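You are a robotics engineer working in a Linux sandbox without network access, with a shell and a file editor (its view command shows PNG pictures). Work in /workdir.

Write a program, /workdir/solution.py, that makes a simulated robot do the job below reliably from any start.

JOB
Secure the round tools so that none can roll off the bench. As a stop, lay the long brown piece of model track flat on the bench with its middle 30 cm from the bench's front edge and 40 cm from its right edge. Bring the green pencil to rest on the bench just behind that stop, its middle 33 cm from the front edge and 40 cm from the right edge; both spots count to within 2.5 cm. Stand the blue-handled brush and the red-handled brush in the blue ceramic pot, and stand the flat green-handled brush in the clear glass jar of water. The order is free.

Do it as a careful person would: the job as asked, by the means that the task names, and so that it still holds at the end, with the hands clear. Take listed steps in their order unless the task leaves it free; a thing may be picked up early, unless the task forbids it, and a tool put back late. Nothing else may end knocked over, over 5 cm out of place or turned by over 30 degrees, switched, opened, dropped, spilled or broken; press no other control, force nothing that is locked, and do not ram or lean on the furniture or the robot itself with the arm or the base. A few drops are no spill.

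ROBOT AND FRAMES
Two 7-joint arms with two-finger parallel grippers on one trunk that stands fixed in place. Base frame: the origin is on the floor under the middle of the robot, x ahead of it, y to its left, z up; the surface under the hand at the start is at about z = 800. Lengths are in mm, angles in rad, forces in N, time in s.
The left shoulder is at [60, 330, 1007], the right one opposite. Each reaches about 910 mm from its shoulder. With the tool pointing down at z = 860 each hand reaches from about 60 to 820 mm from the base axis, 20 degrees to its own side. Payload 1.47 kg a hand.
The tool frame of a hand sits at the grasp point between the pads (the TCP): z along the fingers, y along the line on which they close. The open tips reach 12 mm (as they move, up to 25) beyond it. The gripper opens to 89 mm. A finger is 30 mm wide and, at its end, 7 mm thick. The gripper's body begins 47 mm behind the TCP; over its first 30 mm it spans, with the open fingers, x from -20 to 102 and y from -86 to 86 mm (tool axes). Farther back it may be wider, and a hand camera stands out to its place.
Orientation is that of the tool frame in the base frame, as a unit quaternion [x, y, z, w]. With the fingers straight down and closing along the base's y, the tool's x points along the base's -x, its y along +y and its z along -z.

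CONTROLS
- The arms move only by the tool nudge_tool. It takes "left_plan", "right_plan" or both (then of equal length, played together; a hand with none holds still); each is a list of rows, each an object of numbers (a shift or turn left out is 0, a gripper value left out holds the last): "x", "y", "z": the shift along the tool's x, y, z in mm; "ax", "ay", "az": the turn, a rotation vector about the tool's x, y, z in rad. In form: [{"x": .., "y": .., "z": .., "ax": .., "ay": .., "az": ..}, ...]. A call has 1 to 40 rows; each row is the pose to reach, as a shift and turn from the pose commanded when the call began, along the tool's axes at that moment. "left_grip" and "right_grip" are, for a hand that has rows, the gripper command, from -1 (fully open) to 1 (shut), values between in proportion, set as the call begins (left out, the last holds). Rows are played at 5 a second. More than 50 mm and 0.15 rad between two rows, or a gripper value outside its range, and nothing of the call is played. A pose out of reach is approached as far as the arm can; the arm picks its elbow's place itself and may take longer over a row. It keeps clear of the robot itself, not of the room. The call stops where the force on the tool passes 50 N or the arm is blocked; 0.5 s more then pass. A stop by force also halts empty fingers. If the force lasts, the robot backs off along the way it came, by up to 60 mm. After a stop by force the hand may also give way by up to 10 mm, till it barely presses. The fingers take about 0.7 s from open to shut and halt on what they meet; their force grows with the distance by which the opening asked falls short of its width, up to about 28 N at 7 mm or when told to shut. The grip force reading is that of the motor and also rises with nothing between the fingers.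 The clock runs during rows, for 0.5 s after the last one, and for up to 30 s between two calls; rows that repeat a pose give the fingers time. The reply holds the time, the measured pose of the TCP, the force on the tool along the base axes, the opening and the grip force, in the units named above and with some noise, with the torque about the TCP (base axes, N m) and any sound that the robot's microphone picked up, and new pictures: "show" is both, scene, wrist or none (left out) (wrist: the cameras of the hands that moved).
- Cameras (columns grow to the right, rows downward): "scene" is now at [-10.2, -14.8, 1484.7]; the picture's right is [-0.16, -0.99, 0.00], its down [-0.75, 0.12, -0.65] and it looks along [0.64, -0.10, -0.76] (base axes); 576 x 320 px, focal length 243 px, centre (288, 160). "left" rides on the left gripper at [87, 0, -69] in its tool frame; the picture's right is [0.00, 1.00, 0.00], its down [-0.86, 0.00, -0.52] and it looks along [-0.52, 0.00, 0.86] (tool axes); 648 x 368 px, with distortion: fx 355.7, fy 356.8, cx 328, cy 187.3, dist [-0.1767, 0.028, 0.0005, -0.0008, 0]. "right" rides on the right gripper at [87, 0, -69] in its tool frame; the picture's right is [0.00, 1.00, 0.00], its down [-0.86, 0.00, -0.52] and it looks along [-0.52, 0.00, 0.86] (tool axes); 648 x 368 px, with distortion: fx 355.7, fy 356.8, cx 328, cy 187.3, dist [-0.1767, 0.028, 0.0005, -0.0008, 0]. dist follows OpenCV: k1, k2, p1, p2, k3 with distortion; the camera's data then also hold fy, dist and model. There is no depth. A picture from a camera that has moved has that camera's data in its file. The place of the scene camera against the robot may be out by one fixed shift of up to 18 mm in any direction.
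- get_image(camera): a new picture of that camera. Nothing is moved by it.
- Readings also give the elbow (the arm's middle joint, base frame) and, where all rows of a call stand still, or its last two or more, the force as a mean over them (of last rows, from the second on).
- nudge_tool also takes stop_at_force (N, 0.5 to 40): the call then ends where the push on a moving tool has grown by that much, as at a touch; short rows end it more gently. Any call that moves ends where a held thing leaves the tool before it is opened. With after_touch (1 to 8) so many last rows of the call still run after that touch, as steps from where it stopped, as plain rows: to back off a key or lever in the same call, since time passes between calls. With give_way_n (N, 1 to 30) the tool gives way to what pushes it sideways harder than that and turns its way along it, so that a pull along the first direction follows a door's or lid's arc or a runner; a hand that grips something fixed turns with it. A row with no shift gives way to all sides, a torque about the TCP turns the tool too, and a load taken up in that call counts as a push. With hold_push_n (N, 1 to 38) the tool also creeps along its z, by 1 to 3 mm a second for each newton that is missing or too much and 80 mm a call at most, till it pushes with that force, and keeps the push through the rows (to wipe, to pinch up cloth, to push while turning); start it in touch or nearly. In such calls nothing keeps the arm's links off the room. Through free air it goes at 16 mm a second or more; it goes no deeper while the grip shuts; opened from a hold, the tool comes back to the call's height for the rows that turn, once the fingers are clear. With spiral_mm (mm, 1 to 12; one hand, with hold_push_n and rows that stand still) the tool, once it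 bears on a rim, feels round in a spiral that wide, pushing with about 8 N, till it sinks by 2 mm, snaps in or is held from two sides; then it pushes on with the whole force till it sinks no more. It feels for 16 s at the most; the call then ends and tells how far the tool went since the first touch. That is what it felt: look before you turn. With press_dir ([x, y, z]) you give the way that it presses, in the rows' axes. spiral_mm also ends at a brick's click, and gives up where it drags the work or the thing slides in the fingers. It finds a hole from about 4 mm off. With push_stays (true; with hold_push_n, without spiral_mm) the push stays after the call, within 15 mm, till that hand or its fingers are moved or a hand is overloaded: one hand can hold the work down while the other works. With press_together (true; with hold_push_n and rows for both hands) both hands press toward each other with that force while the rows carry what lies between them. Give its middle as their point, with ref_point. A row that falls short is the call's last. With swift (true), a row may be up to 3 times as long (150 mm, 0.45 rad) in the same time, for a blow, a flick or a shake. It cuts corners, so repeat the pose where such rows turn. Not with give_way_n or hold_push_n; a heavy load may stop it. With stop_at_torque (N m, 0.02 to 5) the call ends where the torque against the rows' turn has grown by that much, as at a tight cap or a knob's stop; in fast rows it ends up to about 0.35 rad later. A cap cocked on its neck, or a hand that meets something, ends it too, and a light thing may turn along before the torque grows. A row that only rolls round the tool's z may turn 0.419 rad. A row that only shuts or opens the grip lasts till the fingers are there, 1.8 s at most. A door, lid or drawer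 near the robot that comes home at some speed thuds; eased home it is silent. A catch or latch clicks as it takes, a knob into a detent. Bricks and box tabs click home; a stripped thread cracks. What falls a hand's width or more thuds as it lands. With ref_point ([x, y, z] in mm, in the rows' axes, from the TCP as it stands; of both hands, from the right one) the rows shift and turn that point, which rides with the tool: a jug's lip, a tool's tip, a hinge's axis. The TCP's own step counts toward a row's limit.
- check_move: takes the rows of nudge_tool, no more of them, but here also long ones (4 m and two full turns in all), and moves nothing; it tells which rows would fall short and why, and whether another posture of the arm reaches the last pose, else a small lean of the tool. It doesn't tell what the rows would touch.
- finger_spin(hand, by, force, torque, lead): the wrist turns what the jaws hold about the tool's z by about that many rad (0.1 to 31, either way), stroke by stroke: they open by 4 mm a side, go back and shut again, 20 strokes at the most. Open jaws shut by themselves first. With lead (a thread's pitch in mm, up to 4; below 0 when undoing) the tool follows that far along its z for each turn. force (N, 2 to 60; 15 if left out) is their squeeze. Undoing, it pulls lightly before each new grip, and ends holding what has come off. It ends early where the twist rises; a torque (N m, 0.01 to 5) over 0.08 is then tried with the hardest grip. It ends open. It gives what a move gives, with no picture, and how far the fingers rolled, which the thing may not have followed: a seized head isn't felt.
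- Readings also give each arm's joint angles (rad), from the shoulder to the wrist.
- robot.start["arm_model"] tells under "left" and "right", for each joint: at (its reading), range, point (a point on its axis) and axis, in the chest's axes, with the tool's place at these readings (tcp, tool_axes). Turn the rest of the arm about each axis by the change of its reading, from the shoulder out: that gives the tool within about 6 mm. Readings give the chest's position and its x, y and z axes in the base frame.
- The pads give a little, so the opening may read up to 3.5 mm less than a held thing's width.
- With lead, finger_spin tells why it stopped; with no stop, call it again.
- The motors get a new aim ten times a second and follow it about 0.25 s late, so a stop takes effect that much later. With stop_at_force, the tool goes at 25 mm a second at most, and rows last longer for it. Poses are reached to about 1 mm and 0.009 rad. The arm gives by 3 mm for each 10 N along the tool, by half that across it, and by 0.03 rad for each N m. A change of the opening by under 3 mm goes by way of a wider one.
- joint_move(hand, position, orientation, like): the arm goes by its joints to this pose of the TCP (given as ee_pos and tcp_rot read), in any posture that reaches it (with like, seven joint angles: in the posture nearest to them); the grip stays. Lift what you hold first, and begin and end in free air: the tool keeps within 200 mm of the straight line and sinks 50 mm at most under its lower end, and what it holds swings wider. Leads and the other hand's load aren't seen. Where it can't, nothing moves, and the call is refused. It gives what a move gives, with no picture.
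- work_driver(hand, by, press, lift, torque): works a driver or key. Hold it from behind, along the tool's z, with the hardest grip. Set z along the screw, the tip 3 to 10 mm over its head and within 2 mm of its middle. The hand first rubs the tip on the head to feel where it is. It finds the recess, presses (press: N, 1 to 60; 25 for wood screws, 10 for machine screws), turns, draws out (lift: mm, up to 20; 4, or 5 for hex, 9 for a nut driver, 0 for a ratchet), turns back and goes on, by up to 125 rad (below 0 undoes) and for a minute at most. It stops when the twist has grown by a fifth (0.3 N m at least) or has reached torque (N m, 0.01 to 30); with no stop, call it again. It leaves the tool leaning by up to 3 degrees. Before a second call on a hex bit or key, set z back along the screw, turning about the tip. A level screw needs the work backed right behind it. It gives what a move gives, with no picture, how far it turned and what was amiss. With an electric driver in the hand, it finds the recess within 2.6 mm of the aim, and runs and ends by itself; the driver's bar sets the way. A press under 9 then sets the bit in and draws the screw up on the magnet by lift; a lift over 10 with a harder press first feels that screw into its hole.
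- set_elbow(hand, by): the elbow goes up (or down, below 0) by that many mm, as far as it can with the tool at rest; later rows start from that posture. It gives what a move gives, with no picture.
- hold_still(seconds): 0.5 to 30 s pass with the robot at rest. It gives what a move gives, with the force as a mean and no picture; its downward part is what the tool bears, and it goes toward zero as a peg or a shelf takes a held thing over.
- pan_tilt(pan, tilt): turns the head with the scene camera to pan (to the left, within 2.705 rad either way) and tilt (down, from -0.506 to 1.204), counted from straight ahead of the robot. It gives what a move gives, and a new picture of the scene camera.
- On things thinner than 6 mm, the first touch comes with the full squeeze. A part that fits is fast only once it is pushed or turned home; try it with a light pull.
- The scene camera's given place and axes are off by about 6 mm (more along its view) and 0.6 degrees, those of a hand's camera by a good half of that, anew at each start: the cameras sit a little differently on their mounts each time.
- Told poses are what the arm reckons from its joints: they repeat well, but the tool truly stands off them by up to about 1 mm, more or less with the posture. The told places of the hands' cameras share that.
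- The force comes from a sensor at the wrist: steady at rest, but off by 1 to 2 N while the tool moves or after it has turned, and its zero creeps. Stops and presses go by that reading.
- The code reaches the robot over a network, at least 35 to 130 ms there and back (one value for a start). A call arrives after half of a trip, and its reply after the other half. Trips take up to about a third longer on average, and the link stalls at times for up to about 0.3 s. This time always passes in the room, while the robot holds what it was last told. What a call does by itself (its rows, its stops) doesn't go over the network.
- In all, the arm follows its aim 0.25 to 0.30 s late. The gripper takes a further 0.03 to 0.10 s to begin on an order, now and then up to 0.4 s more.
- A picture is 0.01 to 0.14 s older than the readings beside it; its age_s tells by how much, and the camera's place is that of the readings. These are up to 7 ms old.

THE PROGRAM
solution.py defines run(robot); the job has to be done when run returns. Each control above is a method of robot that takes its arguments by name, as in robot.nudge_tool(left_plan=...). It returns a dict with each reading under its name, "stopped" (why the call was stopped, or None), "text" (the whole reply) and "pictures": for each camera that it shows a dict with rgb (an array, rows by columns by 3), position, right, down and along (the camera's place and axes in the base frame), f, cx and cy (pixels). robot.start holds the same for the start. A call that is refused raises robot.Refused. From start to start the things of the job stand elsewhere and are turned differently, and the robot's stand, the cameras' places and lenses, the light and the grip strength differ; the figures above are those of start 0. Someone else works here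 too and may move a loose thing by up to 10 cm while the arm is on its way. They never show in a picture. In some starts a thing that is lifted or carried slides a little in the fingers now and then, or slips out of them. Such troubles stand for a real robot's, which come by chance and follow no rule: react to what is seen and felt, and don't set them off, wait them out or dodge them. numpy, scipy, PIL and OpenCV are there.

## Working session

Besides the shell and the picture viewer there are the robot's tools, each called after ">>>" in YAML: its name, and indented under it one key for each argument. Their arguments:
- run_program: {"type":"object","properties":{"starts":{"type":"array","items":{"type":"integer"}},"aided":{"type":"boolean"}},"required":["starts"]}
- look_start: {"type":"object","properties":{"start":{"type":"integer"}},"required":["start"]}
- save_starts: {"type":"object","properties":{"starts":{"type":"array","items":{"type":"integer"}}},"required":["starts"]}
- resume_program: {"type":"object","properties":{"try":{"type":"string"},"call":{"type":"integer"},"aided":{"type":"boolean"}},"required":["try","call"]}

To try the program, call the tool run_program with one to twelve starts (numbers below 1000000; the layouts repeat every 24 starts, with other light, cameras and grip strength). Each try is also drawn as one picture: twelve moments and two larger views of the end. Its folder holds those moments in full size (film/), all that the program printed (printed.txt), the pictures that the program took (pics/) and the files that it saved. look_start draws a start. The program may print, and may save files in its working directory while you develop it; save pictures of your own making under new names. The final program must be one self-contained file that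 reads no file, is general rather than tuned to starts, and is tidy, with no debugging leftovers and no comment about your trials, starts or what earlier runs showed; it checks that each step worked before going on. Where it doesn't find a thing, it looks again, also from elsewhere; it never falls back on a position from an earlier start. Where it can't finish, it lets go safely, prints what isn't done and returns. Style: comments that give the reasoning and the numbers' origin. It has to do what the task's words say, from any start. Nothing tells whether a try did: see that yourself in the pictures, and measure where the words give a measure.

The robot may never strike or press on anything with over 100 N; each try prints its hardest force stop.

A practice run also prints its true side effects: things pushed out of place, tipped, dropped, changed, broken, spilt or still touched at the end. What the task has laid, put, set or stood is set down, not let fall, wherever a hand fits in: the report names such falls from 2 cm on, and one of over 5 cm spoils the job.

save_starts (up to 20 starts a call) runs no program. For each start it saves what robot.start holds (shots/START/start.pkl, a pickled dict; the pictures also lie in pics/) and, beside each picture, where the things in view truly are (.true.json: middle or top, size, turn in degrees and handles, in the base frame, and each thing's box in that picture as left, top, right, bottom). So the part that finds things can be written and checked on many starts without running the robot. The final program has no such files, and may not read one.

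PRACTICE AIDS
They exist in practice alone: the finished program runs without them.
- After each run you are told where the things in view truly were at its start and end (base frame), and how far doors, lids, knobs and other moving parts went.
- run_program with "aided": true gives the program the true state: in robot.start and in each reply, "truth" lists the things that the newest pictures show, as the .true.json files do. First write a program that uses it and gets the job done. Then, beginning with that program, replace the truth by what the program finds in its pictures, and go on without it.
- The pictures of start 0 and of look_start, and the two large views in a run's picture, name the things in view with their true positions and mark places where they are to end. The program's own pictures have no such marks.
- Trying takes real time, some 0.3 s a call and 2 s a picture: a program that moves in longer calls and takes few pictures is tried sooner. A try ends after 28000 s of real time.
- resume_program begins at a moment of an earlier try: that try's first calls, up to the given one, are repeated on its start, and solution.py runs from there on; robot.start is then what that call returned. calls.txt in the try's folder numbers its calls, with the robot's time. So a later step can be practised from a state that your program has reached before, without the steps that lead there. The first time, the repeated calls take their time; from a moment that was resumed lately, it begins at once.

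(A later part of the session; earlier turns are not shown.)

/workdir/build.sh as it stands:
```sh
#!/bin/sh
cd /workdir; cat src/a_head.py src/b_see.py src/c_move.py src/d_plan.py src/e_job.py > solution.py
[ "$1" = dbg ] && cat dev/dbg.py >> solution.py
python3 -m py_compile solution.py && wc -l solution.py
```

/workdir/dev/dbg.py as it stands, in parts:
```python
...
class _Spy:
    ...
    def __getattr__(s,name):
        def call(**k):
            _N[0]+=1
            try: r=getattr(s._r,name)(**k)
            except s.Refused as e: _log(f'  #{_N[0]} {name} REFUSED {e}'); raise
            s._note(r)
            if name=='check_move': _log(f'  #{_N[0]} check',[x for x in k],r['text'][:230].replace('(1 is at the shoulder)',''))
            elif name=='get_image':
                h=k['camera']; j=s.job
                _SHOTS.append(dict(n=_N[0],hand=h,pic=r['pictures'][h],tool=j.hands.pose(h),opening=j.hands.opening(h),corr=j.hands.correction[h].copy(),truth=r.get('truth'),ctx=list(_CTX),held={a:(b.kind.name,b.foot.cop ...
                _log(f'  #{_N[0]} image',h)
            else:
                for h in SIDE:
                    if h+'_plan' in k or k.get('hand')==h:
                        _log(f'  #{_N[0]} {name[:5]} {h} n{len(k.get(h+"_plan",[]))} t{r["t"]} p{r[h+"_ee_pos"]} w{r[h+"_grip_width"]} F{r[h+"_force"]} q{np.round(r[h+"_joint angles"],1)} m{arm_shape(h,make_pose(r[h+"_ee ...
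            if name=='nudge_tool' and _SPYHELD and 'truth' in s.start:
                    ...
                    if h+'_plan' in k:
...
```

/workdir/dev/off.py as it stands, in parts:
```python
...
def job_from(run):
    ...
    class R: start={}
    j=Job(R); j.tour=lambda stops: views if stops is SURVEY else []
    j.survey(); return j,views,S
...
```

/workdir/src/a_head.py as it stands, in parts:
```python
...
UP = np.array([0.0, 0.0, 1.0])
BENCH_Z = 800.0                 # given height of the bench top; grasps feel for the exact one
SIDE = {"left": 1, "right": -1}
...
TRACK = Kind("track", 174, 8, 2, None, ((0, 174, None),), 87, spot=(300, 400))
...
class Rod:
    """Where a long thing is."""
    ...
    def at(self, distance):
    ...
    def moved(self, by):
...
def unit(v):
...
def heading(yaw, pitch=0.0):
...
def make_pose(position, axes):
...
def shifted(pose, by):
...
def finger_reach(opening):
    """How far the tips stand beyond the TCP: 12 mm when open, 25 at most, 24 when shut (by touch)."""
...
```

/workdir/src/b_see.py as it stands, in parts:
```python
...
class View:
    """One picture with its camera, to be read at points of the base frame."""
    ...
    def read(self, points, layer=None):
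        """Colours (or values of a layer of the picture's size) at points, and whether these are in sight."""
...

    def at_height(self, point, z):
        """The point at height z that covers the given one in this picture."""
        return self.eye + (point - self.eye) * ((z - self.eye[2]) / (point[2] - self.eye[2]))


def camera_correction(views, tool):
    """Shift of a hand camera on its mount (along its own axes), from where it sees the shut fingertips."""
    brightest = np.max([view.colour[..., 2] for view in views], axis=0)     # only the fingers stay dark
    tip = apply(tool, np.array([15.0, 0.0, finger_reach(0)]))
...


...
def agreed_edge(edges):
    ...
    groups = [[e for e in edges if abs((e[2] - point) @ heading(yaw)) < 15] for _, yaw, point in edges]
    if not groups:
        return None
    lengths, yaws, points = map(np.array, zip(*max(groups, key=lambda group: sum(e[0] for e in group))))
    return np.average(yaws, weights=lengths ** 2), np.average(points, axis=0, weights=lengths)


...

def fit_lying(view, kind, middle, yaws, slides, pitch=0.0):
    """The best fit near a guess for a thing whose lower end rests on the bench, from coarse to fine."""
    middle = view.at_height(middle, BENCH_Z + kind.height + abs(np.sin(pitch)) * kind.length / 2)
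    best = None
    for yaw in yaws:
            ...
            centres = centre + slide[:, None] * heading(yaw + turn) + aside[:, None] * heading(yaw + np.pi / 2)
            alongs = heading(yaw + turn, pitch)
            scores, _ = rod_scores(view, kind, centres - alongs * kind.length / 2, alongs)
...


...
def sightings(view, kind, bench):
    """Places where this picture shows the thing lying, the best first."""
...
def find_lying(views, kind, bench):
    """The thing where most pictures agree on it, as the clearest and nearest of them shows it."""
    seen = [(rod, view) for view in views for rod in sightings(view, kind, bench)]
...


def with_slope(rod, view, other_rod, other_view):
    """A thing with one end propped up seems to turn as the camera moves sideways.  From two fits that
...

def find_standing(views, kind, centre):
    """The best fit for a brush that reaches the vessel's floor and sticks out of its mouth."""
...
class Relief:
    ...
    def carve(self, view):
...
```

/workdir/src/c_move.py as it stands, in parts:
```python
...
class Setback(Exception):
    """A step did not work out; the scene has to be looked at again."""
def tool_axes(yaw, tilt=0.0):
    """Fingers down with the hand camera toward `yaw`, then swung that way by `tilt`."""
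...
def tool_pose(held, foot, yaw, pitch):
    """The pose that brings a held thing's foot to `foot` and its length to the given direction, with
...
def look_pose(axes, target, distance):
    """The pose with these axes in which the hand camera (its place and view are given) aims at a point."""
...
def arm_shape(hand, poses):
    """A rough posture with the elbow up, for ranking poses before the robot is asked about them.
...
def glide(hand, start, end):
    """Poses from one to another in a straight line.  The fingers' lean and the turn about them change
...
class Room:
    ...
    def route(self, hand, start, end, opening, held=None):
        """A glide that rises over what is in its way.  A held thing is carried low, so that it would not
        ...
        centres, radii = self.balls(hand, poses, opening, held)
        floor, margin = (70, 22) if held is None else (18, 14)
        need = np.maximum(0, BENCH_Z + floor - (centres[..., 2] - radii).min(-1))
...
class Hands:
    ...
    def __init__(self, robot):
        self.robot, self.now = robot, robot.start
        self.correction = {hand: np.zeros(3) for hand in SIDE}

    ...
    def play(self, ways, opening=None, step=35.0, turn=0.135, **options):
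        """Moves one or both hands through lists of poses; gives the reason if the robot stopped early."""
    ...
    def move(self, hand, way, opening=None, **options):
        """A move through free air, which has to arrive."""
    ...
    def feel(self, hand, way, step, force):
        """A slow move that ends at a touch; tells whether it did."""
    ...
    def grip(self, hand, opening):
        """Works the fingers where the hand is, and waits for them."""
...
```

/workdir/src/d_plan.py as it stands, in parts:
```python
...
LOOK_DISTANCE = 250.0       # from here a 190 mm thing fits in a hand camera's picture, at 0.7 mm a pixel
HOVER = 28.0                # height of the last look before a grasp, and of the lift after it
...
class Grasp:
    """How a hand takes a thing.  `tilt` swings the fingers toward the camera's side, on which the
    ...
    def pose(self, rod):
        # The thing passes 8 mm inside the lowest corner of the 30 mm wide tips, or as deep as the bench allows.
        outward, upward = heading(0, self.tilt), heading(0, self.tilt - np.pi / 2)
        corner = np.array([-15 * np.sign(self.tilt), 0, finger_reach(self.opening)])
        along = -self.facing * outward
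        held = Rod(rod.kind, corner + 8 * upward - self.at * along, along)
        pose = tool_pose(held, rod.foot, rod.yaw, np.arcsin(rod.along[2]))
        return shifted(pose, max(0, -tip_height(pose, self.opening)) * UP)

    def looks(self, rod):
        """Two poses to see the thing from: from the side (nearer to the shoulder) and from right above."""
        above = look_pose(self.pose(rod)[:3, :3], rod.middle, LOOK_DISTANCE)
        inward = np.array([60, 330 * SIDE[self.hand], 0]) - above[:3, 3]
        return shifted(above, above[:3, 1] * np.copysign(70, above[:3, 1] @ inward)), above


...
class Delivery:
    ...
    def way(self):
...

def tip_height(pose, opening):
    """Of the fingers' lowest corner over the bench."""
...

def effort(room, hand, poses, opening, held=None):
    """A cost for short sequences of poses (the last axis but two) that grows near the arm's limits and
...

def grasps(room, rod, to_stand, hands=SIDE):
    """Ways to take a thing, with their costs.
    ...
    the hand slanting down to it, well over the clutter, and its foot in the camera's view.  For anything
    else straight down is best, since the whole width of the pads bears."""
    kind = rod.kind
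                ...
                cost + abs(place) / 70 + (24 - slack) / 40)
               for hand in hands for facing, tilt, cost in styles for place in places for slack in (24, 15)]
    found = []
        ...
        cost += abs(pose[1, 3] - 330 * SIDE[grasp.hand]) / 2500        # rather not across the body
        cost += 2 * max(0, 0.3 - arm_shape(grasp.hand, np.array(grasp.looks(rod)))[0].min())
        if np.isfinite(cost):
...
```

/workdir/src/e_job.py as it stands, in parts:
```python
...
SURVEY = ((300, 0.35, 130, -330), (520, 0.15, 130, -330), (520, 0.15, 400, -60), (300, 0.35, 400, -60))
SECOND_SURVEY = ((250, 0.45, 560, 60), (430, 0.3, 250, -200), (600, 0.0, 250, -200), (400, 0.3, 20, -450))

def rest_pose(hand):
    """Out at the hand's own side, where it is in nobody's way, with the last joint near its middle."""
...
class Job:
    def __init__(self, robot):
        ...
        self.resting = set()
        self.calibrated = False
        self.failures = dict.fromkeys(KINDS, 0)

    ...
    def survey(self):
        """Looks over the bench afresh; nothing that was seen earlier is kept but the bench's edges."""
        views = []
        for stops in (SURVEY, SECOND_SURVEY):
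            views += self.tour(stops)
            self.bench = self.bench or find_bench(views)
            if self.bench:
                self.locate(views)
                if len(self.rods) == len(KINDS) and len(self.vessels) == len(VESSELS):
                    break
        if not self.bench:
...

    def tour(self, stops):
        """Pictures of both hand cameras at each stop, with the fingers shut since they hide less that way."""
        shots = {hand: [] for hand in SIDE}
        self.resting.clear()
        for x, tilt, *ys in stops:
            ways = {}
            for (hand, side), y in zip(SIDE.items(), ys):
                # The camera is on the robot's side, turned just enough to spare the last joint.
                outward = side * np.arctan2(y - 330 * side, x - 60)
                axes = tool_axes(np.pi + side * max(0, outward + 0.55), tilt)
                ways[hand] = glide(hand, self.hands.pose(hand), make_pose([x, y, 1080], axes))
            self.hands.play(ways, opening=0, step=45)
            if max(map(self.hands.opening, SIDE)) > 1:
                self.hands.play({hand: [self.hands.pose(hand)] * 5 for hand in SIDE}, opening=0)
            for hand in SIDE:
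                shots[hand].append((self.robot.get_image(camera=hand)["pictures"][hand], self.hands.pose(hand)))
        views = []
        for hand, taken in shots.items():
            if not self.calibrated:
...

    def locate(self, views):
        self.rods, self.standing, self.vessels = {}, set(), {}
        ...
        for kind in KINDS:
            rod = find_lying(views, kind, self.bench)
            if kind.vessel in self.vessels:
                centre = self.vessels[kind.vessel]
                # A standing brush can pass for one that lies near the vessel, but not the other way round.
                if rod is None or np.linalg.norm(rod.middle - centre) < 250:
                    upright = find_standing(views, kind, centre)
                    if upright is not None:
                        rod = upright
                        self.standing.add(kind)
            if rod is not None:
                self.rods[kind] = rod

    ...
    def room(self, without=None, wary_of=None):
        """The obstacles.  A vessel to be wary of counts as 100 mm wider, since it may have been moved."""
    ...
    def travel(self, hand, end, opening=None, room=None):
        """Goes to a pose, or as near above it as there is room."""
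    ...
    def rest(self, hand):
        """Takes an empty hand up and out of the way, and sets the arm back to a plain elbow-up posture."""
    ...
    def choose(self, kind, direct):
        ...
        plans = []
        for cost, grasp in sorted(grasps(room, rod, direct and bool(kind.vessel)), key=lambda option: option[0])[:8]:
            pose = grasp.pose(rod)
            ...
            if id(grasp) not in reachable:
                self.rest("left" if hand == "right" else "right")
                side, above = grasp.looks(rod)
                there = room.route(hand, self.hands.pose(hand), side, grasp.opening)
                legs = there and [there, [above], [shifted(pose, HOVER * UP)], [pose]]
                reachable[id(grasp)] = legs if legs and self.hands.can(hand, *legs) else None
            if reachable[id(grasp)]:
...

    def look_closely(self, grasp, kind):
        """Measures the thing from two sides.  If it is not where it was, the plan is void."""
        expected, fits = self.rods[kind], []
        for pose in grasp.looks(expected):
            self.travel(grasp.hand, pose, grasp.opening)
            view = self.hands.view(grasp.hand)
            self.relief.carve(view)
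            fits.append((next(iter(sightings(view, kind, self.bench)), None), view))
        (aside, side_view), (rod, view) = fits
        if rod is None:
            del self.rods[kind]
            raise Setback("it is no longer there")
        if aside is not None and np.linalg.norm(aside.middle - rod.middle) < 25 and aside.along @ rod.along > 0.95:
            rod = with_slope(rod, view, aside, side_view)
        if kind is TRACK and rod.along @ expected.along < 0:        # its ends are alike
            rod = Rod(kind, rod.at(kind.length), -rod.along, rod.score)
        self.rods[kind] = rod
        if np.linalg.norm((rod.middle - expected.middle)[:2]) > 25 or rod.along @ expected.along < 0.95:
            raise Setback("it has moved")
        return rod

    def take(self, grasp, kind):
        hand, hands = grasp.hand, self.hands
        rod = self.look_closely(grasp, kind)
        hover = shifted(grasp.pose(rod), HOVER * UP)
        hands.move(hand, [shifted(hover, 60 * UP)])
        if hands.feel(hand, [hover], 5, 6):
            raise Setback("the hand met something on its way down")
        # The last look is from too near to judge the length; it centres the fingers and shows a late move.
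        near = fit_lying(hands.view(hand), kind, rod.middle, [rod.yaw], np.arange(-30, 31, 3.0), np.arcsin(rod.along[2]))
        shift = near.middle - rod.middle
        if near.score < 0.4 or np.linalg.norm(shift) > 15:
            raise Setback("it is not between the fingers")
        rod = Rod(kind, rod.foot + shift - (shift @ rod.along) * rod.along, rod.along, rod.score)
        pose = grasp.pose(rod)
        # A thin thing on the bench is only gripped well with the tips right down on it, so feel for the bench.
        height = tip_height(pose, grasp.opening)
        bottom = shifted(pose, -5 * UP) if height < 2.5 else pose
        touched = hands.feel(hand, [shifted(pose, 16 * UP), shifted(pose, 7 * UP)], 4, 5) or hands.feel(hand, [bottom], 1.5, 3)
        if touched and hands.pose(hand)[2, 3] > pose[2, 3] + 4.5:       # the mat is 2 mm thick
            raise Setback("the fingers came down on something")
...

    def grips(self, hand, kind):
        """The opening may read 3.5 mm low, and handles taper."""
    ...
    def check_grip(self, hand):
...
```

View /tmp/a.png

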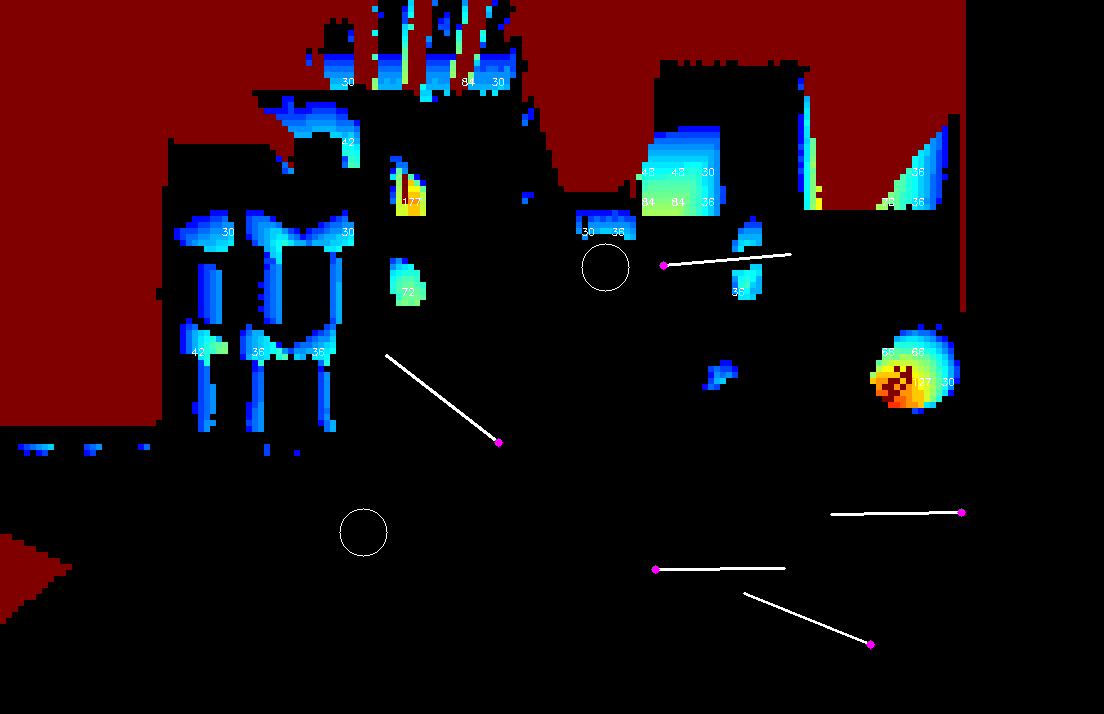

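View /tmp/b.png

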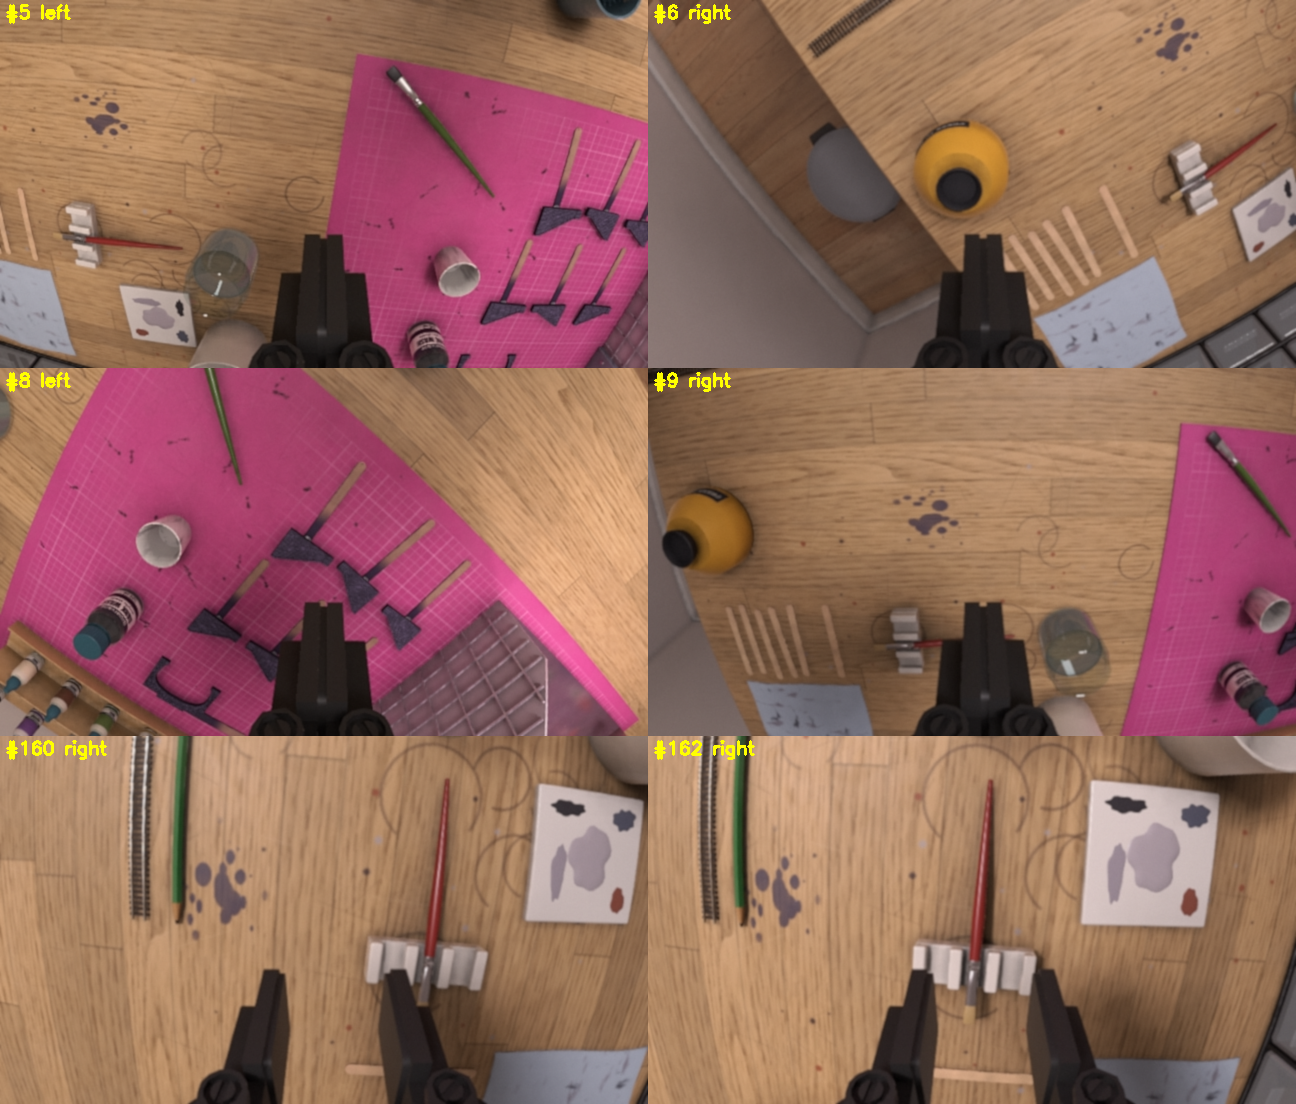

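```bash
cd /workdir && python3 - <<'E'
p='src/b_see.py'; s=open(p).read()
a=s.index('def with_slope('); b=s.index('def find_standing(')
s=s[:a]+s[b:]
s=s.replace('''def fit_lying(view, kind, middle, yaws, slides, pitch=0.0):
    """The best fit near a guess for a thing whose lower end rests on the bench, from coarse to fine."""
    middle = view.at_height(middle, BENCH_Z + kind.height + abs(np.sin(pitch)) * kind.length / 2)
''','''def fit_lying(view, kind, middle, yaws, slides):
    """The best fit near a guess for a thing that lies on the bench, from coarse to fine."""
    middle = np.append(middle[:2], BENCH_Z + kind.height)
''')
s=s.replace("alongs = heading(yaw + turn, pitch)","alongs = heading(yaw + turn)")
a=s.index('\n    def at_height('); b=s.index('\n\ndef camera_correction(')
s=s[:a]+s[b:]
s=s.replace('''    """The thing where most pictures agree on it, as the clearest and nearest of them shows it."""''','''    """The thing where most pictures agree on it, as the clearest and nearest of them shows it.  It takes
    two of them: a standing brush can pass for a lying one, but at another place in each picture."""''')
s=s.replace('''    if not groups:
        return None
    group = max(groups, key=lambda members: sum(rod.score ** 3''','''    groups = [group for group in groups if len({view for _, view in group}) > 1]
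    if not groups:
        return None
    group = max(groups, key=lambda members: sum(rod.score ** 3''')
open(p,'w').write(s)

p='src/d_plan.py'; s=open(p).read()
s=s.replace('''        pose = tool_pose(held, rod.foot, rod.yaw, np.arcsin(rod.along[2]))
        return shifted(pose, max(0, -tip_height(pose, self.opening)) * UP)

    def looks(self, rod):
        """Two poses to see the thing from: from the side (nearer to the shoulder) and from right above."""
        above = look_pose(self.pose(rod)[:3, :3], rod.middle, LOOK_DISTANCE)
        inward = np.array([60, 330 * SIDE[self.hand], 0]) - above[:3, 3]
        return shifted(above, above[:3, 1] * np.copysign(70, above[:3, 1] @ inward)), above
''','''        pose = tool_pose(held, rod.foot, rod.yaw, 0)
        return shifted(pose, -tip_height(pose, self.opening) * UP)

    def look(self, rod):
        """Seen from right over its line, the thing's height does not falsify where it lies."""
        return look_pose(self.pose(rod)[:3, :3], rod.middle, LOOK_DISTANCE)
''')
s=s.replace('''        # The thing passes 8 mm inside the lowest corner of the 30 mm wide tips, or as deep as the bench allows.
        outward, upward = heading(0, self.tilt), heading(0, self.tilt - np.pi / 2)
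        corner = np.array([-15 * np.sign(self.tilt), 0, finger_reach(self.opening)])
        along = -self.facing * outward
        held = Rod(rod.kind, corner + 8 * upward - self.at * along, along)
        pose = tool_pose(held, rod.foot, rod.yaw, 0)
        return shifted(pose, -tip_height(pose, self.opening) * UP)
''','''        """The lowest corner of the 30 mm wide tips is on the bench, beside the place."""
        axes = tool_axes(rod.yaw + np.pi * (self.facing > 0), self.tilt)
        corner = np.array([-15 * np.sign(self.tilt), 0, finger_reach(self.opening)])
        return make_pose(np.append(rod.at(self.at)[:2], BENCH_Z) - axes @ corner, axes)
''')
a=s.index('def tip_height('); b=s.index('def effort(')
s=s[:a]+s[b:]
s=s.replace("arm_shape(grasp.hand, np.array(grasp.looks(rod)))[0].min())","arm_shape(grasp.hand, grasp.look(rod))[0])")
s=s.replace("def grasps(room, rod, to_stand, hands=SIDE):","def grasps(room, rod, to_stand, misses):")
s=s.replace("for hand in hands for facing","for hand in SIDE for facing")
s=s.replace('''        cost += 2 * max(0, 0.3''','''        cost += sum(np.linalg.norm(rod.at(grasp.at) - miss) < 10 for miss in misses)
        cost += 2 * max(0, 0.3''')
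s=s.replace('''since the whole width of the pads bears."""''','''since the whole width of the pads bears.  `misses` are the points at
    which a grasp has already failed."""''')
open(p,'w').write(s)

p='src/c_move.py'; s=open(p).read()
s=s.replace("floor, margin = (70, 22) if held is None else (18, 14)","floor, margin = (70, 22) if held is None else (26, 18)")
open(p,'w').write(s)

p='src/e_job.py'; s=open(p).read()
s=s.replace('''def rest_pose(hand):''','''def survey_axes(hand, x, y, tilt):
    """The camera is on the robot's side, turned just enough to spare the last joint."""
    side = SIDE[hand]
    outward = side * np.arctan2(y - 330 * side, x - 60)
    return tool_axes(np.pi + side * max(0, outward + 0.55), tilt)


def survey_poses(stops):
    return [{hand: make_pose([x, y, 1080], survey_axes(hand, x, y, tilt)) for hand, y in zip(SIDE, ys)}
            for x, tilt, *ys in stops]


def vessel_poses(hand, centre):
    """Three views of a vessel: however a brush leans in it, two of them show that from the side."""
    poses = []
    for aside, tilt in ((120, 0.0), (0, -0.25), (-120, 0.0)):
        axes = survey_axes(hand, centre[0], centre[1] + aside, tilt)
        poses.append({hand: look_pose(axes, centre + 80 * UP + aside * axes[:, 1], 330)})
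    return poses


def other_hand(hand):
    return "left" if hand == "right" else "right"


def rest_pose(hand):''')
s=s.replace('self.rest("left" if hand == "right" else "right")','self.rest(other_hand(hand))')
s=s.replace('''        self.failures = dict''','''        self.filled = set()         # the vessels in which a brush has been let go
        self.misses = []            # points at which a grasp failed
        self.failures = dict''')
s=s.replace('''        views = []
        for stops in (SURVEY, SECOND_SURVEY):
            views += self.tour(stops)
''','''        views = []
        for name in sorted(self.filled & set(self.vessels)):
            hand = "left" if self.vessels[name][1] > 0 else "right"
            self.rest(other_hand(hand))
            views += self.tour(vessel_poses(hand, self.vessels[name]))
        for stops in (SURVEY, SECOND_SURVEY):
            views += self.tour(survey_poses(stops))
''')
a=s.index('    def tour('); b=s.index('    def locate(')
s=s[:a]+'''    def tour(self, stops):
        """Pictures of the hand cameras at each stop, with the fingers shut since they hide less that way."""
        shots = {hand: [] for hand in stops[0]}
        self.resting -= set(shots)
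        for stop in stops:
            self.hands.play({hand: glide(hand, self.hands.pose(hand), stop[hand]) for hand in stop}, opening=0, step=45)
            if max(map(self.hands.opening, stop)) > 1:
                self.hands.play({hand: [self.hands.pose(hand)] * 5 for hand in stop}, opening=0)
            for hand in stop:
                shots[hand].append((self.robot.get_image(camera=hand)["pictures"][hand], self.hands.pose(hand)))
        views = []
        for hand, taken in shots.items():
            if hand not in self.hands.correction:
                self.hands.correction[hand] = camera_correction([View(picture) for picture, _ in taken], taken[0][1])
            views += [View(picture, tool, 0, self.hands.correction[hand]) for picture, tool in taken]
        return views

'''+s[b:]
s=s.replace("        self.calibrated = False\n","")
s=s.replace('''            rod = find_lying(views, kind, self.bench)
            if kind.vessel in self.vessels:
                centre = self.vessels[kind.vessel]
                # A standing brush can pass for one that lies near the vessel, but not the other way round.
                if rod is None or np.linalg.norm(rod.middle - centre) < 250:
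                    upright = find_standing(views, kind, centre)
                    if upright is not None:
                        rod = upright
                        self.standing.add(kind)
''','''            rod = find_lying(views, kind, self.bench)
            if kind.vessel in self.vessels and (rod is None or kind.vessel in self.filled):
                upright = find_standing(views, kind, self.vessels[kind.vessel])
                if upright is not None and (rod is None or upright.score > rod.score - 0.2):
                    rod = upright
                    self.standing.add(kind)
''')
s=s.replace("sorted(grasps(room, rod, direct and bool(kind.vessel)), key","sorted(grasps(room, rod, direct and bool(kind.vessel), self.misses), key")
s=s.replace('''                side, above = grasp.looks(rod)
                there = room.route(hand, self.hands.pose(hand), side, grasp.opening)
                legs = there and [there, [above], [shifted(pose, HOVER * UP)], [pose]]
''','''                there = room.route(hand, self.hands.pose(hand), grasp.look(rod), grasp.opening)
                legs = there and [there, [shifted(pose, HOVER * UP)], [pose]]
''')
a=s.index('    def look_closely('); b=s.index('    def grips(')
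s=s[:a]+'''    def look_closely(self, grasp, kind):
        """Measures the thing from above.  If it is not where it was, the plan is void."""
        expected = self.rods[kind]
        self.travel(grasp.hand, grasp.look(expected), grasp.opening)
        view = self.hands.view(grasp.hand)
        self.relief.carve(view)
        rod = next(iter(sightings(view, kind, self.bench)), None)
        if rod is None:
            raise Setback("it is no longer there")
        if kind is TRACK and rod.along @ expected.along < 0:        # its ends are alike
            rod = Rod(kind, rod.at(kind.length), -rod.along, rod.score)
        if np.linalg.norm(rod.middle - expected.middle) > 30 or rod.along @ expected.along < 0.95:
            raise Setback("it has moved")
        self.rods[kind] = rod
        return rod

    def take(self, grasp, kind):
        hand, hands = grasp.hand, self.hands
        rod = self.look_closely(grasp, kind)
        hover = shifted(grasp.pose(rod), HOVER * UP)
        hands.move(hand, [shifted(hover, 60 * UP)])
        self.misses.append(rod.at(grasp.at))
        if hands.feel(hand, [hover], 5, 6):
            raise Setback("the hand met something on its way down")
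        # The last look is from too near to judge the length; it centres the fingers and shows a late move.
        near = fit_lying(hands.view(hand), kind, rod.middle, [rod.yaw], np.arange(-30, 31, 3.0))
        shift = near.middle - rod.middle
        if near.score < 0.4 or np.linalg.norm(shift) > 20:
            raise Setback("it is not between the fingers")
        rod = Rod(kind, rod.foot + shift - (shift @ rod.along) * rod.along, rod.along, rod.score)
        pose = grasp.pose(rod)
        # A thin thing is only gripped well with the tips right down on what it lies on, so feel for that.
        if not hands.feel(hand, [shifted(pose, 16 * UP), shifted(pose, 7 * UP)], 4, 5):
            hands.feel(hand, [shifted(pose, -5 * UP)], 1.5, 3)
        raised = max(0, hands.pose(hand)[2, 3] - pose[2, 3] - 2)
        if raised > 12:
            raise Setback("the fingers came down on something")
        hands.grip(hand, 0)
        if not self.grips(hand, kind):
            raise Setback("the fingers shut on the wrong width")
        self.misses.pop()
        held = rod.moved(np.linalg.inv(shifted(hands.pose(hand), -raised * UP)))
        held.foot[1], held.along = 0, unit(held.along * (1, 0, 1))      # the fingers have centred it
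        self.held[hand] = held
        del self.rods[kind]
        hands.move(hand, [shifted(hands.pose(hand), HOVER * UP)], step=8)
        self.check_grip(hand)

'''+s[b:]
s=s.replace('''        self.standing.add(kind)
        hands.move(hand, [way.away]''','''        self.standing.add(kind)
        self.filled.add(kind.vessel)
        hands.move(hand, [way.away]''')
open(p,'w').write(s)
p='src/c_move.py'; s=open(p).read()
s=s.replace("self.correction = {hand: np.zeros(3) for hand in SIDE}","self.correction = {}        # hand: shift of its camera on the mount")
open(p,'w').write(s)
p='dev/dbg.py'; s=open(p).read()
s=s.replace("corr=j.hands.correction[h].copy()","corr=j.hands.correction.get(h,np.zeros(3)).copy()")
open(p,'w').write(s)
E
sed -i 's/j.tour=lambda stops: views if stops is SURVEY else \[\]/todo=[views]; j.tour=lambda stops: todo.pop() if todo else []/' dev/off.py
cat > dev/ev.sh <<'E'
#!/bin/sh
# events of runs in one line each
for r in "$@"; do echo "== $r"; grep "^! SETBACK in handle\|held err\|^> handle\|^> survey\|= chose\|Traceback\|Error" $r/log.txt | sed -e 's/held err (tool)//; s/-handled brush//; s/= chose Grasp(hand=.\(.\)[a-z]*., facing=\([-0-9]*\), tilt=\([-0-9.]*\), at=\([0-9]*\).*/G(\1 \2 \3 \4)/; s/! SETBACK in handle/!!/; s/; the commanded.*//; s/> handle/\n>/' | awk '/ tilt .* vs /{gsub(/[][]/," "); k=sprintf("%.0f,%.0f/%d",$1,$3,$5-$7); d=($1-a)^2+($3-b)^2+($5-$7-c)^2; if(d>6||!on){printf " [%s]",k}; a=$1;b=$3;c=$5-$7;on=1; next} /^$/{printf "\n"; next} {on=0; printf " %s",$0}'; echo; done
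E
chmod +x dev/ev.sh; ./build.sh dbg
```

```text
1406 solution.py
```

>>> run_program:
  starts: [1,2,3,4]
  aided: true

```text
start 1: the program ran to its end; ended at 539 s after 346 calls; force stops 0; side effects: none; picture: runs/009_start1/film.png
truly, at the start (base frame, mm): long model track middle [355.0, -200.0, 802.0], turned -90.0 degrees; hobby bench middle [668.0, 547.0, 400.0], turned -90.0 degrees; pencil middle [596.0, 48.0, 804.0], turned -90.0 degrees; round paintbrush middle [421.0, 9.0, 804.0], turned -81.0 degrees; stick pot middle [420.0, 232.0, 833.0], turned -167.0 degrees; stubby paintbrush middle [700.0, -105.0, 812.0], turned -90.0 degrees; flat paintbrush middle [634.0, 214.0, 806.0], turned 178.0 degrees; rinse jar middle [685.0, 116.0, 842.0], turned 124.0 degrees; shaker cup middle [550.0, -370.0, 865.0], slid to -0.0 (shut 0.0, open 4.0)
truly, at the end (base frame, mm): long model track middle [490.0, -48.0, 802.0], turned -90.0 degrees; hobby bench middle [668.0, 547.0, 400.0], turned -90.0 degrees; pencil middle [520.0, -52.0, 804.0], turned -91.0 degrees; round paintbrush middle [445.0, 250.0, 878.0], turned 34.0 degrees; stick pot middle [420.0, 232.0, 833.0], turned -167.0 degrees; stubby paintbrush middle [448.0, 240.0, 876.0], turned 26.0 degrees; flat paintbrush middle [706.0, 123.0, 884.0], turned -165.0 degrees; rinse jar middle [685.0, 116.0, 842.0], turned 124.0 degrees
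truly, parts that move: shaker cup slides from 0 (shut) to 4 (open) mm: -0 at the start, -0 to -0 on the way, -0 at the end; second bench drawer unit drawer slides from 0 (shut) to 475 (open) mm: 0 at the start, 0 to 0 on the way, 0 at the end; dial turns from 0 (shut) to 355 (open) degrees: 0 at the start, 0 to 0 on the way, 0 at the end; booth fan switch turns from -24 (shut) to 24 (open) degrees: -24 at the start, -24 to -24 on the way, -24 at the end; booth light switch turns from -24 (shut) to 24 (open) degrees: 24 at the start, 24 to 24 on the way, 24 at the end
The red-handled brush: no grasp can be reached.
The red-handled brush: no grasp can be reached.
The red-handled brush: no grasp can be reached.
All five things are in place.

start 2: the program ran to its end; ended at 785 s after 423 calls; force stops 0; side effects: none; picture: runs/009_start2/film.png
truly, at the start (base frame, mm): long model track middle [445.0, -144.0, 802.0], turned -90.0 degrees; hobby bench middle [718.0, 547.0, 400.0], turned -90.0 degrees; pencil middle [251.0, -88.0, 804.0], turned -90.0 degrees; round paintbrush middle [363.0, 22.0, 804.0], turned -35.0 degrees; stick pot middle [282.0, 337.0, 833.0], turned -60.0 degrees; stubby paintbrush middle [750.0, -105.0, 812.0], turned -90.0 degrees; flat paintbrush middle [711.0, 193.0, 806.0], turned -8.0 degrees; rinse jar middle [606.0, 98.0, 842.0], turned -67.0 degrees
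truly, at the end (base frame, mm): long model track middle [539.0, -44.0, 802.0], turned -90.0 degrees; hobby bench middle [718.0, 547.0, 400.0], turned -90.0 degrees; pencil middle [568.0, -48.0, 804.0], turned 90.0 degrees; round paintbrush middle [273.0, 366.0, 878.0], turned 105.0 degrees; stick pot middle [282.0, 337.0, 833.0], turned -60.0 degrees; stubby paintbrush middle [750.0, -105.0, 812.0], turned -90.0 degrees; flat paintbrush middle [601.0, 76.0, 884.0], turned 75.0 degrees; rinse jar middle [606.0, 98.0, 842.0], turned -67.0 degrees
truly, parts that move: shaker cup slides from 0 (shut) to 4 (open) mm: -0 at the start, -0 to -0 on the way, -0 at the end; second bench drawer unit drawer slides from 0 (shut) to 475 (open) mm: 0 at the start, 0 to 0 on the way, 0 at the end; third bench drawer unit drawer slides from 0 (shut) to 475 (open) mm: 0 at the start, 0 to 0 on the way, 0 at the end
The pencil: it is not between the fingers.
The red-handled brush: no grasp can be reached.
The red-handled brush: no grasp can be reached.
The red-handled brush: no grasp can be reached.
The red-handled brush: no grasp can be reached.
The red-handled brush: no grasp can be reached.
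The red-handled brush: no grasp can be reached.
The red-handled brush: no grasp can be reached.
Not done: red-handled brush.

start 3: the program ran to its end; ended at 403 s after 250 calls; force stops 0; side effects: none; picture: runs/009_start3/film.png
truly, at the start (base frame, mm): long model track middle [360.0, -383.0, 802.0], turned -90.0 degrees; hobby bench middle [668.0, 547.0, 400.0], turned -90.0 degrees; pencil middle [303.0, -139.0, 804.0], turned -90.0 degrees; round paintbrush middle [458.0, -291.0, 804.0], turned 106.0 degrees; stick pot middle [354.0, 404.0, 833.0], turned -37.0 degrees; stubby paintbrush middle [700.0, -105.0, 812.0], turned -90.0 degrees; flat paintbrush middle [533.0, 259.0, 806.0], turned 26.0 degrees; rinse jar middle [582.0, 114.0, 842.0], turned -23.0 degrees; shaker cup middle [550.0, -370.0, 865.0], slid to -0.0 (shut 0.0, open 4.0); paint shaker middle [550.0, -370.0, 828.0], turned -90.0 degrees; brush rest middle [700.0, -150.0, 810.0], turned -90.0 degrees; stirring stick middle [710.0, -250.0, 801.0], turned 0.0 degrees; craft stick middle [710.0, -300.0, 801.0], turned -2.0 degrees; craft stick middle [714.0, -323.0, 801.0], turned 2.0 degrees; craft stick middle [718.0, -346.0, 801.0], turned 1.0 degrees; craft stick middle [710.0, -369.0, 801.0], turned -1.0 degrees
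truly, at the end (base frame, mm): long model track middle [489.0, -47.0, 802.0], turned 90.0 degrees; hobby bench middle [668.0, 547.0, 400.0], turned -90.0 degrees; pencil middle [519.0, -52.0, 804.0], turned -90.0 degrees; round paintbrush middle [341.0, 432.0, 877.0], turned 115.0 degrees; stick pot middle [354.0, 404.0, 833.0], turned -37.0 degrees; stubby paintbrush middle [334.0, 423.0, 875.0], turned 122.0 degrees; flat paintbrush middle [596.0, 96.0, 884.0], turned 121.0 degrees; rinse jar middle [582.0, 114.0, 842.0], turned -23.0 degrees
truly, parts that move: shaker cup slides from 0 (shut) to 4 (open) mm: -0 at the start, -0 to -0 on the way, -0 at the end; second bench drawer unit drawer slides from 0 (shut) to 475 (open) mm: 0 at the start, 0 to 0 on the way, 0 at the end
The blue-handled brush: no grasp can be reached.
All five things are in place.

start 4: the program ran to its end; ended at 383 s after 231 calls; force stops 0; side effects: none; picture: runs/009_start4/film.png
truly, at the start (base frame, mm): long model track middle [406.0, -154.0, 802.0], turned -90.0 degrees; hobby bench middle [668.0, 547.0, 400.0], turned -90.0 degrees; pencil middle [263.0, 36.0, 804.0], turned -90.0 degrees; round paintbrush middle [271.0, -294.0, 804.0], turned 1.0 degrees; stick pot middle [409.0, 144.0, 833.0], turned 3.0 degrees; stubby paintbrush middle [700.0, -105.0, 812.0], turned -90.0 degrees; flat paintbrush middle [658.0, 355.0, 806.0], turned -4.0 degrees; rinse jar middle [704.0, 90.0, 842.0], turned -7.0 degrees; shaker cup middle [550.0, -370.0, 865.0], slid to -0.0 (shut 0.0, open 4.0); paint shaker middle [550.0, -370.0, 828.0], turned -90.0 degrees
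truly, at the end (base frame, mm): long model track middle [491.0, -41.0, 802.0], turned 90.0 degrees; hobby bench middle [668.0, 547.0, 400.0], turned -90.0 degrees; pencil middle [522.0, -52.0, 804.0], turned -90.0 degrees; round paintbrush middle [438.0, 133.0, 878.0], turned -19.0 degrees; stick pot middle [409.0, 144.0, 833.0], turned 3.0 degrees; stubby paintbrush middle [436.0, 143.0, 875.0], turned -13.0 degrees; flat paintbrush middle [726.0, 88.0, 884.0], turned 180.0 degrees; rinse jar middle [704.0, 90.0, 842.0], turned -7.0 degrees
truly, parts that move: shaker cup slides from 0 (shut) to 4 (open) mm: -0 at the start, -0 to -0 on the way, -0 at the end; second bench drawer unit drawer slides from 0 (shut) to 475 (open) mm: 0 at the start, 0 to 0 on the way, 0 at the end; dial turns from 0 (shut) to 355 (open) degrees: 0 at the start, 0 to 0 on the way, 0 at the end
The red-handled brush: the right hand did not get there: out of reach.
All five things are in place.
```

```bash
cd /workdir && dev/ev.sh runs/009_start1 runs/009_start2 runs/009_start3 runs/009_start4
```

```text
== runs/009_start1
 > survey 
 > track  G(l 1 0 87) [-0,-0/0]
 > pencil  G(l -1 0 86) [3,-0/5]
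 > green  G(l 1 0.3 105) [-0,0/1]
 > blue  G(r 1 0.65 98) [0,-1/1]
 > red  = chose None = chose None !! no grasp can be reached > survey 
 > red  = chose None = chose None !! no grasp can be reached > survey 
 > red  = chose None = chose None !! no grasp can be reached > survey 
 > red  = chose None G(r 1 0.3 60) [10,-6/7]
 > red  G(l 1 0.65 96) [2,1/1] > survey 
== runs/009_start2
 > survey 
 > track  G(l 1 0 87) [-1,-0/1]
 > pencil  G(l -1 0 86) !! it is not between the fingers > survey 
 > pencil  G(r 1 0 86) [3,0/46]
 > green  G(l 1 0.5 112) [0,-1/1] [-2,-2/-1]
 > blue  = chose None G(l -1 0 98) [-4,-0/6]
 > blue  G(r 1 0.5 98) [-0,1/1]
 > red  = chose None = chose None !! no grasp can be reached > survey 
 > red  = chose None = chose None !! no grasp can be reached > survey 
 > red  = chose None = chose None !! no grasp can be reached > survey 
 > red  = chose None = chose None !! no grasp can be reached > survey 
 > red  = chose None = chose None !! no grasp can be reached > survey 
 > red  = chose None = chose None !! no grasp can be reached > survey 
 > red  = chose None = chose None !! no grasp can be reached > survey 
== runs/009_start3
 > survey 
 > track  G(r -1 0 87) [-2,0/0]
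 > pencil  G(l -1 0 86) [2,1/1] [2,0/12]
 > green  G(l 1 0.65 112) [-5,-3/1]
 > blue  = chose None = chose None !! no grasp can be reached > survey 
 > blue  G(l 1 0.5 98) [-0,-0/2] [-4,-2/1]
 > red  = chose None G(r 1 0.3 60) [8,-6/7]
 > red  G(l 1 0.65 96) [-1,-1/1] > survey 
== runs/009_start4
 > survey 
 > track  G(r -1 0 87) [-5,-0/0]
 > pencil  G(l -1 -0.3 86) [5,-1/22]
 > green  = chose None G(l 1 0.3 130) [0,-0/1]
 > green  G(l 1 0.65 112) [-0,-0/1]
 > blue  G(r 1 0.65 98) [-1,-0/1]
 > red  G(r 1 0.3 89) [8,-6/7] !! the right hand did not get there: out of reach > survey 
```

```bash
cd /workdir && for r in 1 2 3; do echo "=== $r"; grep -B14 -m1 "SETBACK in handle no grasp" runs/009_start$r/log.txt | cut -c1-220; done; echo === 4; grep -B10 -m1 "SETBACK" runs/009_start4/log.txt | cut -c1-220; echo === 2p; grep -B12 -A25 -m1 "SETBACK" runs/009_start2/log.txt | grep -v "#.*nudge\|image" | cut -c1-220
```

```text
=== 1
  #108 check ['right_plan'] right hand would fall short: row 20, 21, 22, 23, 24, 25, 26 (row 20: joint 7 at its end ; short by 11.0 mm and 2.496 rad; another posture of the arm reaches the last pose)
> rest left 
  #109 check ['right_plan'] right hand would fall short: row 15, 16, 17, 18, 19, 20, 21, 22, 23, 24, 25 (row 15: joint 7 at its end ; short by 10.0 mm and 2.251 rad; another posture of the arm reaches the last pose)
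  #110 check ['right_plan'] right hand would fall short: row 20, 21, 22, 23, 24, 25, 26, 27, 28 (row 20: joint 7 at its end ; short by 13.0 mm and 2.461 rad; another posture of the arm reaches the last pose)
> rest left 
  #111 check ['right_plan'] every row is in reach
  #112 check ['right_plan'] right hand would fall short: row 18, 19, 20, 21, 22, 23, 24 (row 18: joint 7 at its end ; short by 13.0 mm and 2.723 rad; another posture of the arm reaches the last pose)
  #113 check ['right_plan'] right hand would fall short: row 20, 21, 22, 23, 24, 25, 26, 27, 28, 29, 30, 31, 32, 33 (row 20: joint 7 at its end ; short by 4.0 mm and 2.496 rad; another posture of the arm reaches the last
  #114 check ['right_plan'] right hand would fall short: row 18, 19, 20, 21, 22, 23, 24 (row 18: joint 7 at its end ; short by 16.0 mm and 2.653 rad; another posture of the arm reaches the last pose)
  #115 check ['right_plan'] right hand would fall short: row 20, 21, 22, 23, 24, 25, 26, 27, 28 (row 20: joint 7 at its end ; short by 11.0 mm and 2.426 rad; another posture of the arm reaches the last pose)
  #116 check ['right_plan'] right hand would fall short: row 18, 19, 20, 21, 22, 23, 24, 25, 26 (row 18: joint 7 at its end ; short by 12.0 mm and 2.67 rad; another posture of the arm reaches the last pose)
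  #117 check ['right_plan'] right hand would fall short: row 18, 19, 20, 21, 22, 23, 24, 25, 26, 27, 28, 29, 30 (row 18: joint 7 at its end ; short by 8.0 mm and 2.635 rad; another posture of the arm reaches the last pos
  #118 check ['right_plan'] right hand would fall short: row 18, 19, 20, 21, 22, 23, 24, 25, 26 (row 18: joint 7 at its end ; short by 15.0 mm and 2.635 rad; another posture of the arm reaches the last pose)
= chose None
! SETBACK in handle no grasp can be reached
=== 2
  #181 image right
= bench [ 238.  -445.7  800. ] 0.0 corr {'left': array([3.8, 1.9, 0. ]), 'right': array([ 0.1, -2.1,  0. ])}
= track mid[535.3 -44.1 802. ] yaw89 pitch0 s0.98 ERR[-3.7 -0.1  0. ] true yaw-90.0 tilt0 
= red-handled brush mid[ 754.3 -123.   804. ] yaw-84 pitch0 s0.80 ERR[  4.3 -18.   -8. ] true yaw-90.0 tilt7 
= pencil mid[564.8 -46.3 804. ] yaw89 pitch0 s0.96 ERR[-3.2  1.7  0. ] true yaw90.0 tilt72 
= green-handled brush mid[600.6  82.1 881.4] yaw-106 pitch53 s0.89 ERR[-0.4  6.1 -2.6] true yaw75.0 tilt56 STANDING
= blue-handled brush mid[269.7 368.5 876.7] yaw105 pitch54 s0.68 ERR[-3.3  2.5 -1.3] true yaw105.0 tilt54 STANDING
= pot [279.5 336.2 800. ] ERR [-2.5 -0.8]
= jar [605.6 100.3 800. ] ERR [-0.4  2.3]
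> handle red-handled brush 
> choose red-handled brush {'direct': True}
= chose None
> choose red-handled brush {'direct': False}
= chose None
! SETBACK in handle no grasp can be reached
=== 3
> rest left 
  #91 check ['right_plan'] every row is in reach
  #92 check ['right_plan'] right hand would fall short: row 19, 20, 21, 22, 23, 24 (row 19: the arm would meet the robot's body; short by 214.0 mm and 0.192 rad; another posture of the arm reaches the last pose)
> rest left 
  #93 check ['right_plan'] every row is in reach
> rest left 
  #94 check ['right_plan'] every row is in reach
> rest right 
  #95 check ['left_plan'] every row is in reach
> rest right 
  #96 check ['left_plan'] every row is in reach
  #97 check ['left_plan'] left hand would fall short: row 20, 21, 22, 25, 26, 27, 28, 29, 30, 31 (row 20: the arm is stretched; short by 46.0 mm and 0.07 rad; another posture of the arm reaches the last pose)
  #98 check ['left_plan'] left hand would fall short: row 24, 25, 26, 27, 28 (row 24: joint 7 at its end ; short by 2.0 mm and 1.379 rad; another posture of the arm reaches the last pose)
= chose None
! SETBACK in handle no grasp can be reached
=== 4
= vessels {'pot': array([405.4, 143.6, 800. ]), 'jar': array([705.7,  88.6, 800. ])} final [404.2 149.6 889. ]
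  #167 nudge right n9 t290.4 p[415.4, 147.0, 979.2] w8.5 F[-1.9, 0.0, 0.5] q[ 1.8  0.4 -0.7  1.8 -0.8  1.  -1.3] m-1.2 ez1258 
    held err (tool) [ 7.5  0.6 -5.9] tilt 75 vs 68
  #168 nudge right n28 t296.9 p[404.1, 150.2, 901.3] w8.5 F[0.1, -0.1, -0.2] q[ 1.8  0.5 -0.6  1.8 -0.8  0.9 -1.2] m-1.0 ez1236 
    held err (tool) [ 7.2 -0.4 -5.4] tilt 75 vs 68
  #169 nudge right n15 t299.0 p[404.4, 150.0, 894.4] w8.5 F[-0.1, 0.5, 0.7] q[ 1.8  0.6 -0.6  1.8 -0.8  0.9 -1.2] m-1.0 ez1234 stopped in row 7 (right hand): TOUCH
    held err (tool) [ 6.7 -0.2 -6.2] tilt 75 vs 68
> let_go right 
  #170 nudge right n5 t301.0 p[404.4, 149.9, 894.4] w20.5 F[-0.2, 0.2, 0.2] q[ 1.8  0.6 -0.6  1.8 -0.8  0.9 -1.2] m-1.0 ez1235 
  #171 nudge right n6 t302.5 p[378.3, 156.8, 913.6] w20.5 F[-0.2, 0.1, 0.1] q[ 1.8  0.5 -0.6  1.8 -0.8  1.  -1.2] m-1.0 ez1243 
! SETBACK in stand the right hand did not get there: out of reach
=== 2p
  #39 check ['left_plan'] every row is in reach
  #40 check ['left_plan'] every row is in reach
= chose Grasp(hand='left', facing=-1, tilt=0, at=86, opening=32)
> rest right 
> take Grasp(hand='left', facing=-1, tilt=0, at=86, opening=32) pencil 
> look_closely Grasp(hand='left', facing=-1, tilt=0, at=86, opening=32) pencil 
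= pencil mid[253.  -85.5 804. ] yaw-89 pitch0 s0.85 ERR[2.  2.5 0. ] true yaw-90.0 tilt0
! SETBACK in take it is not between the fingers
! SETBACK in handle it is not between the fingers
> free_hands 
> rest left 
  #49 joint left n0 t92.8 p[250.1, 609.9, 1130.5] w32.0 F[-0.3, -0.2, -0.1] q[-0.7 -0.5 -0.2  2.  -0.1  1.6  0.1] m0.3 ez1293 
> survey 
= bench [ 238.  -445.7  800. ] 0.0 corr {'left': array([3.8, 1.9, 0. ]), 'right': array([ 0.1, -2.1,  0. ])}
```

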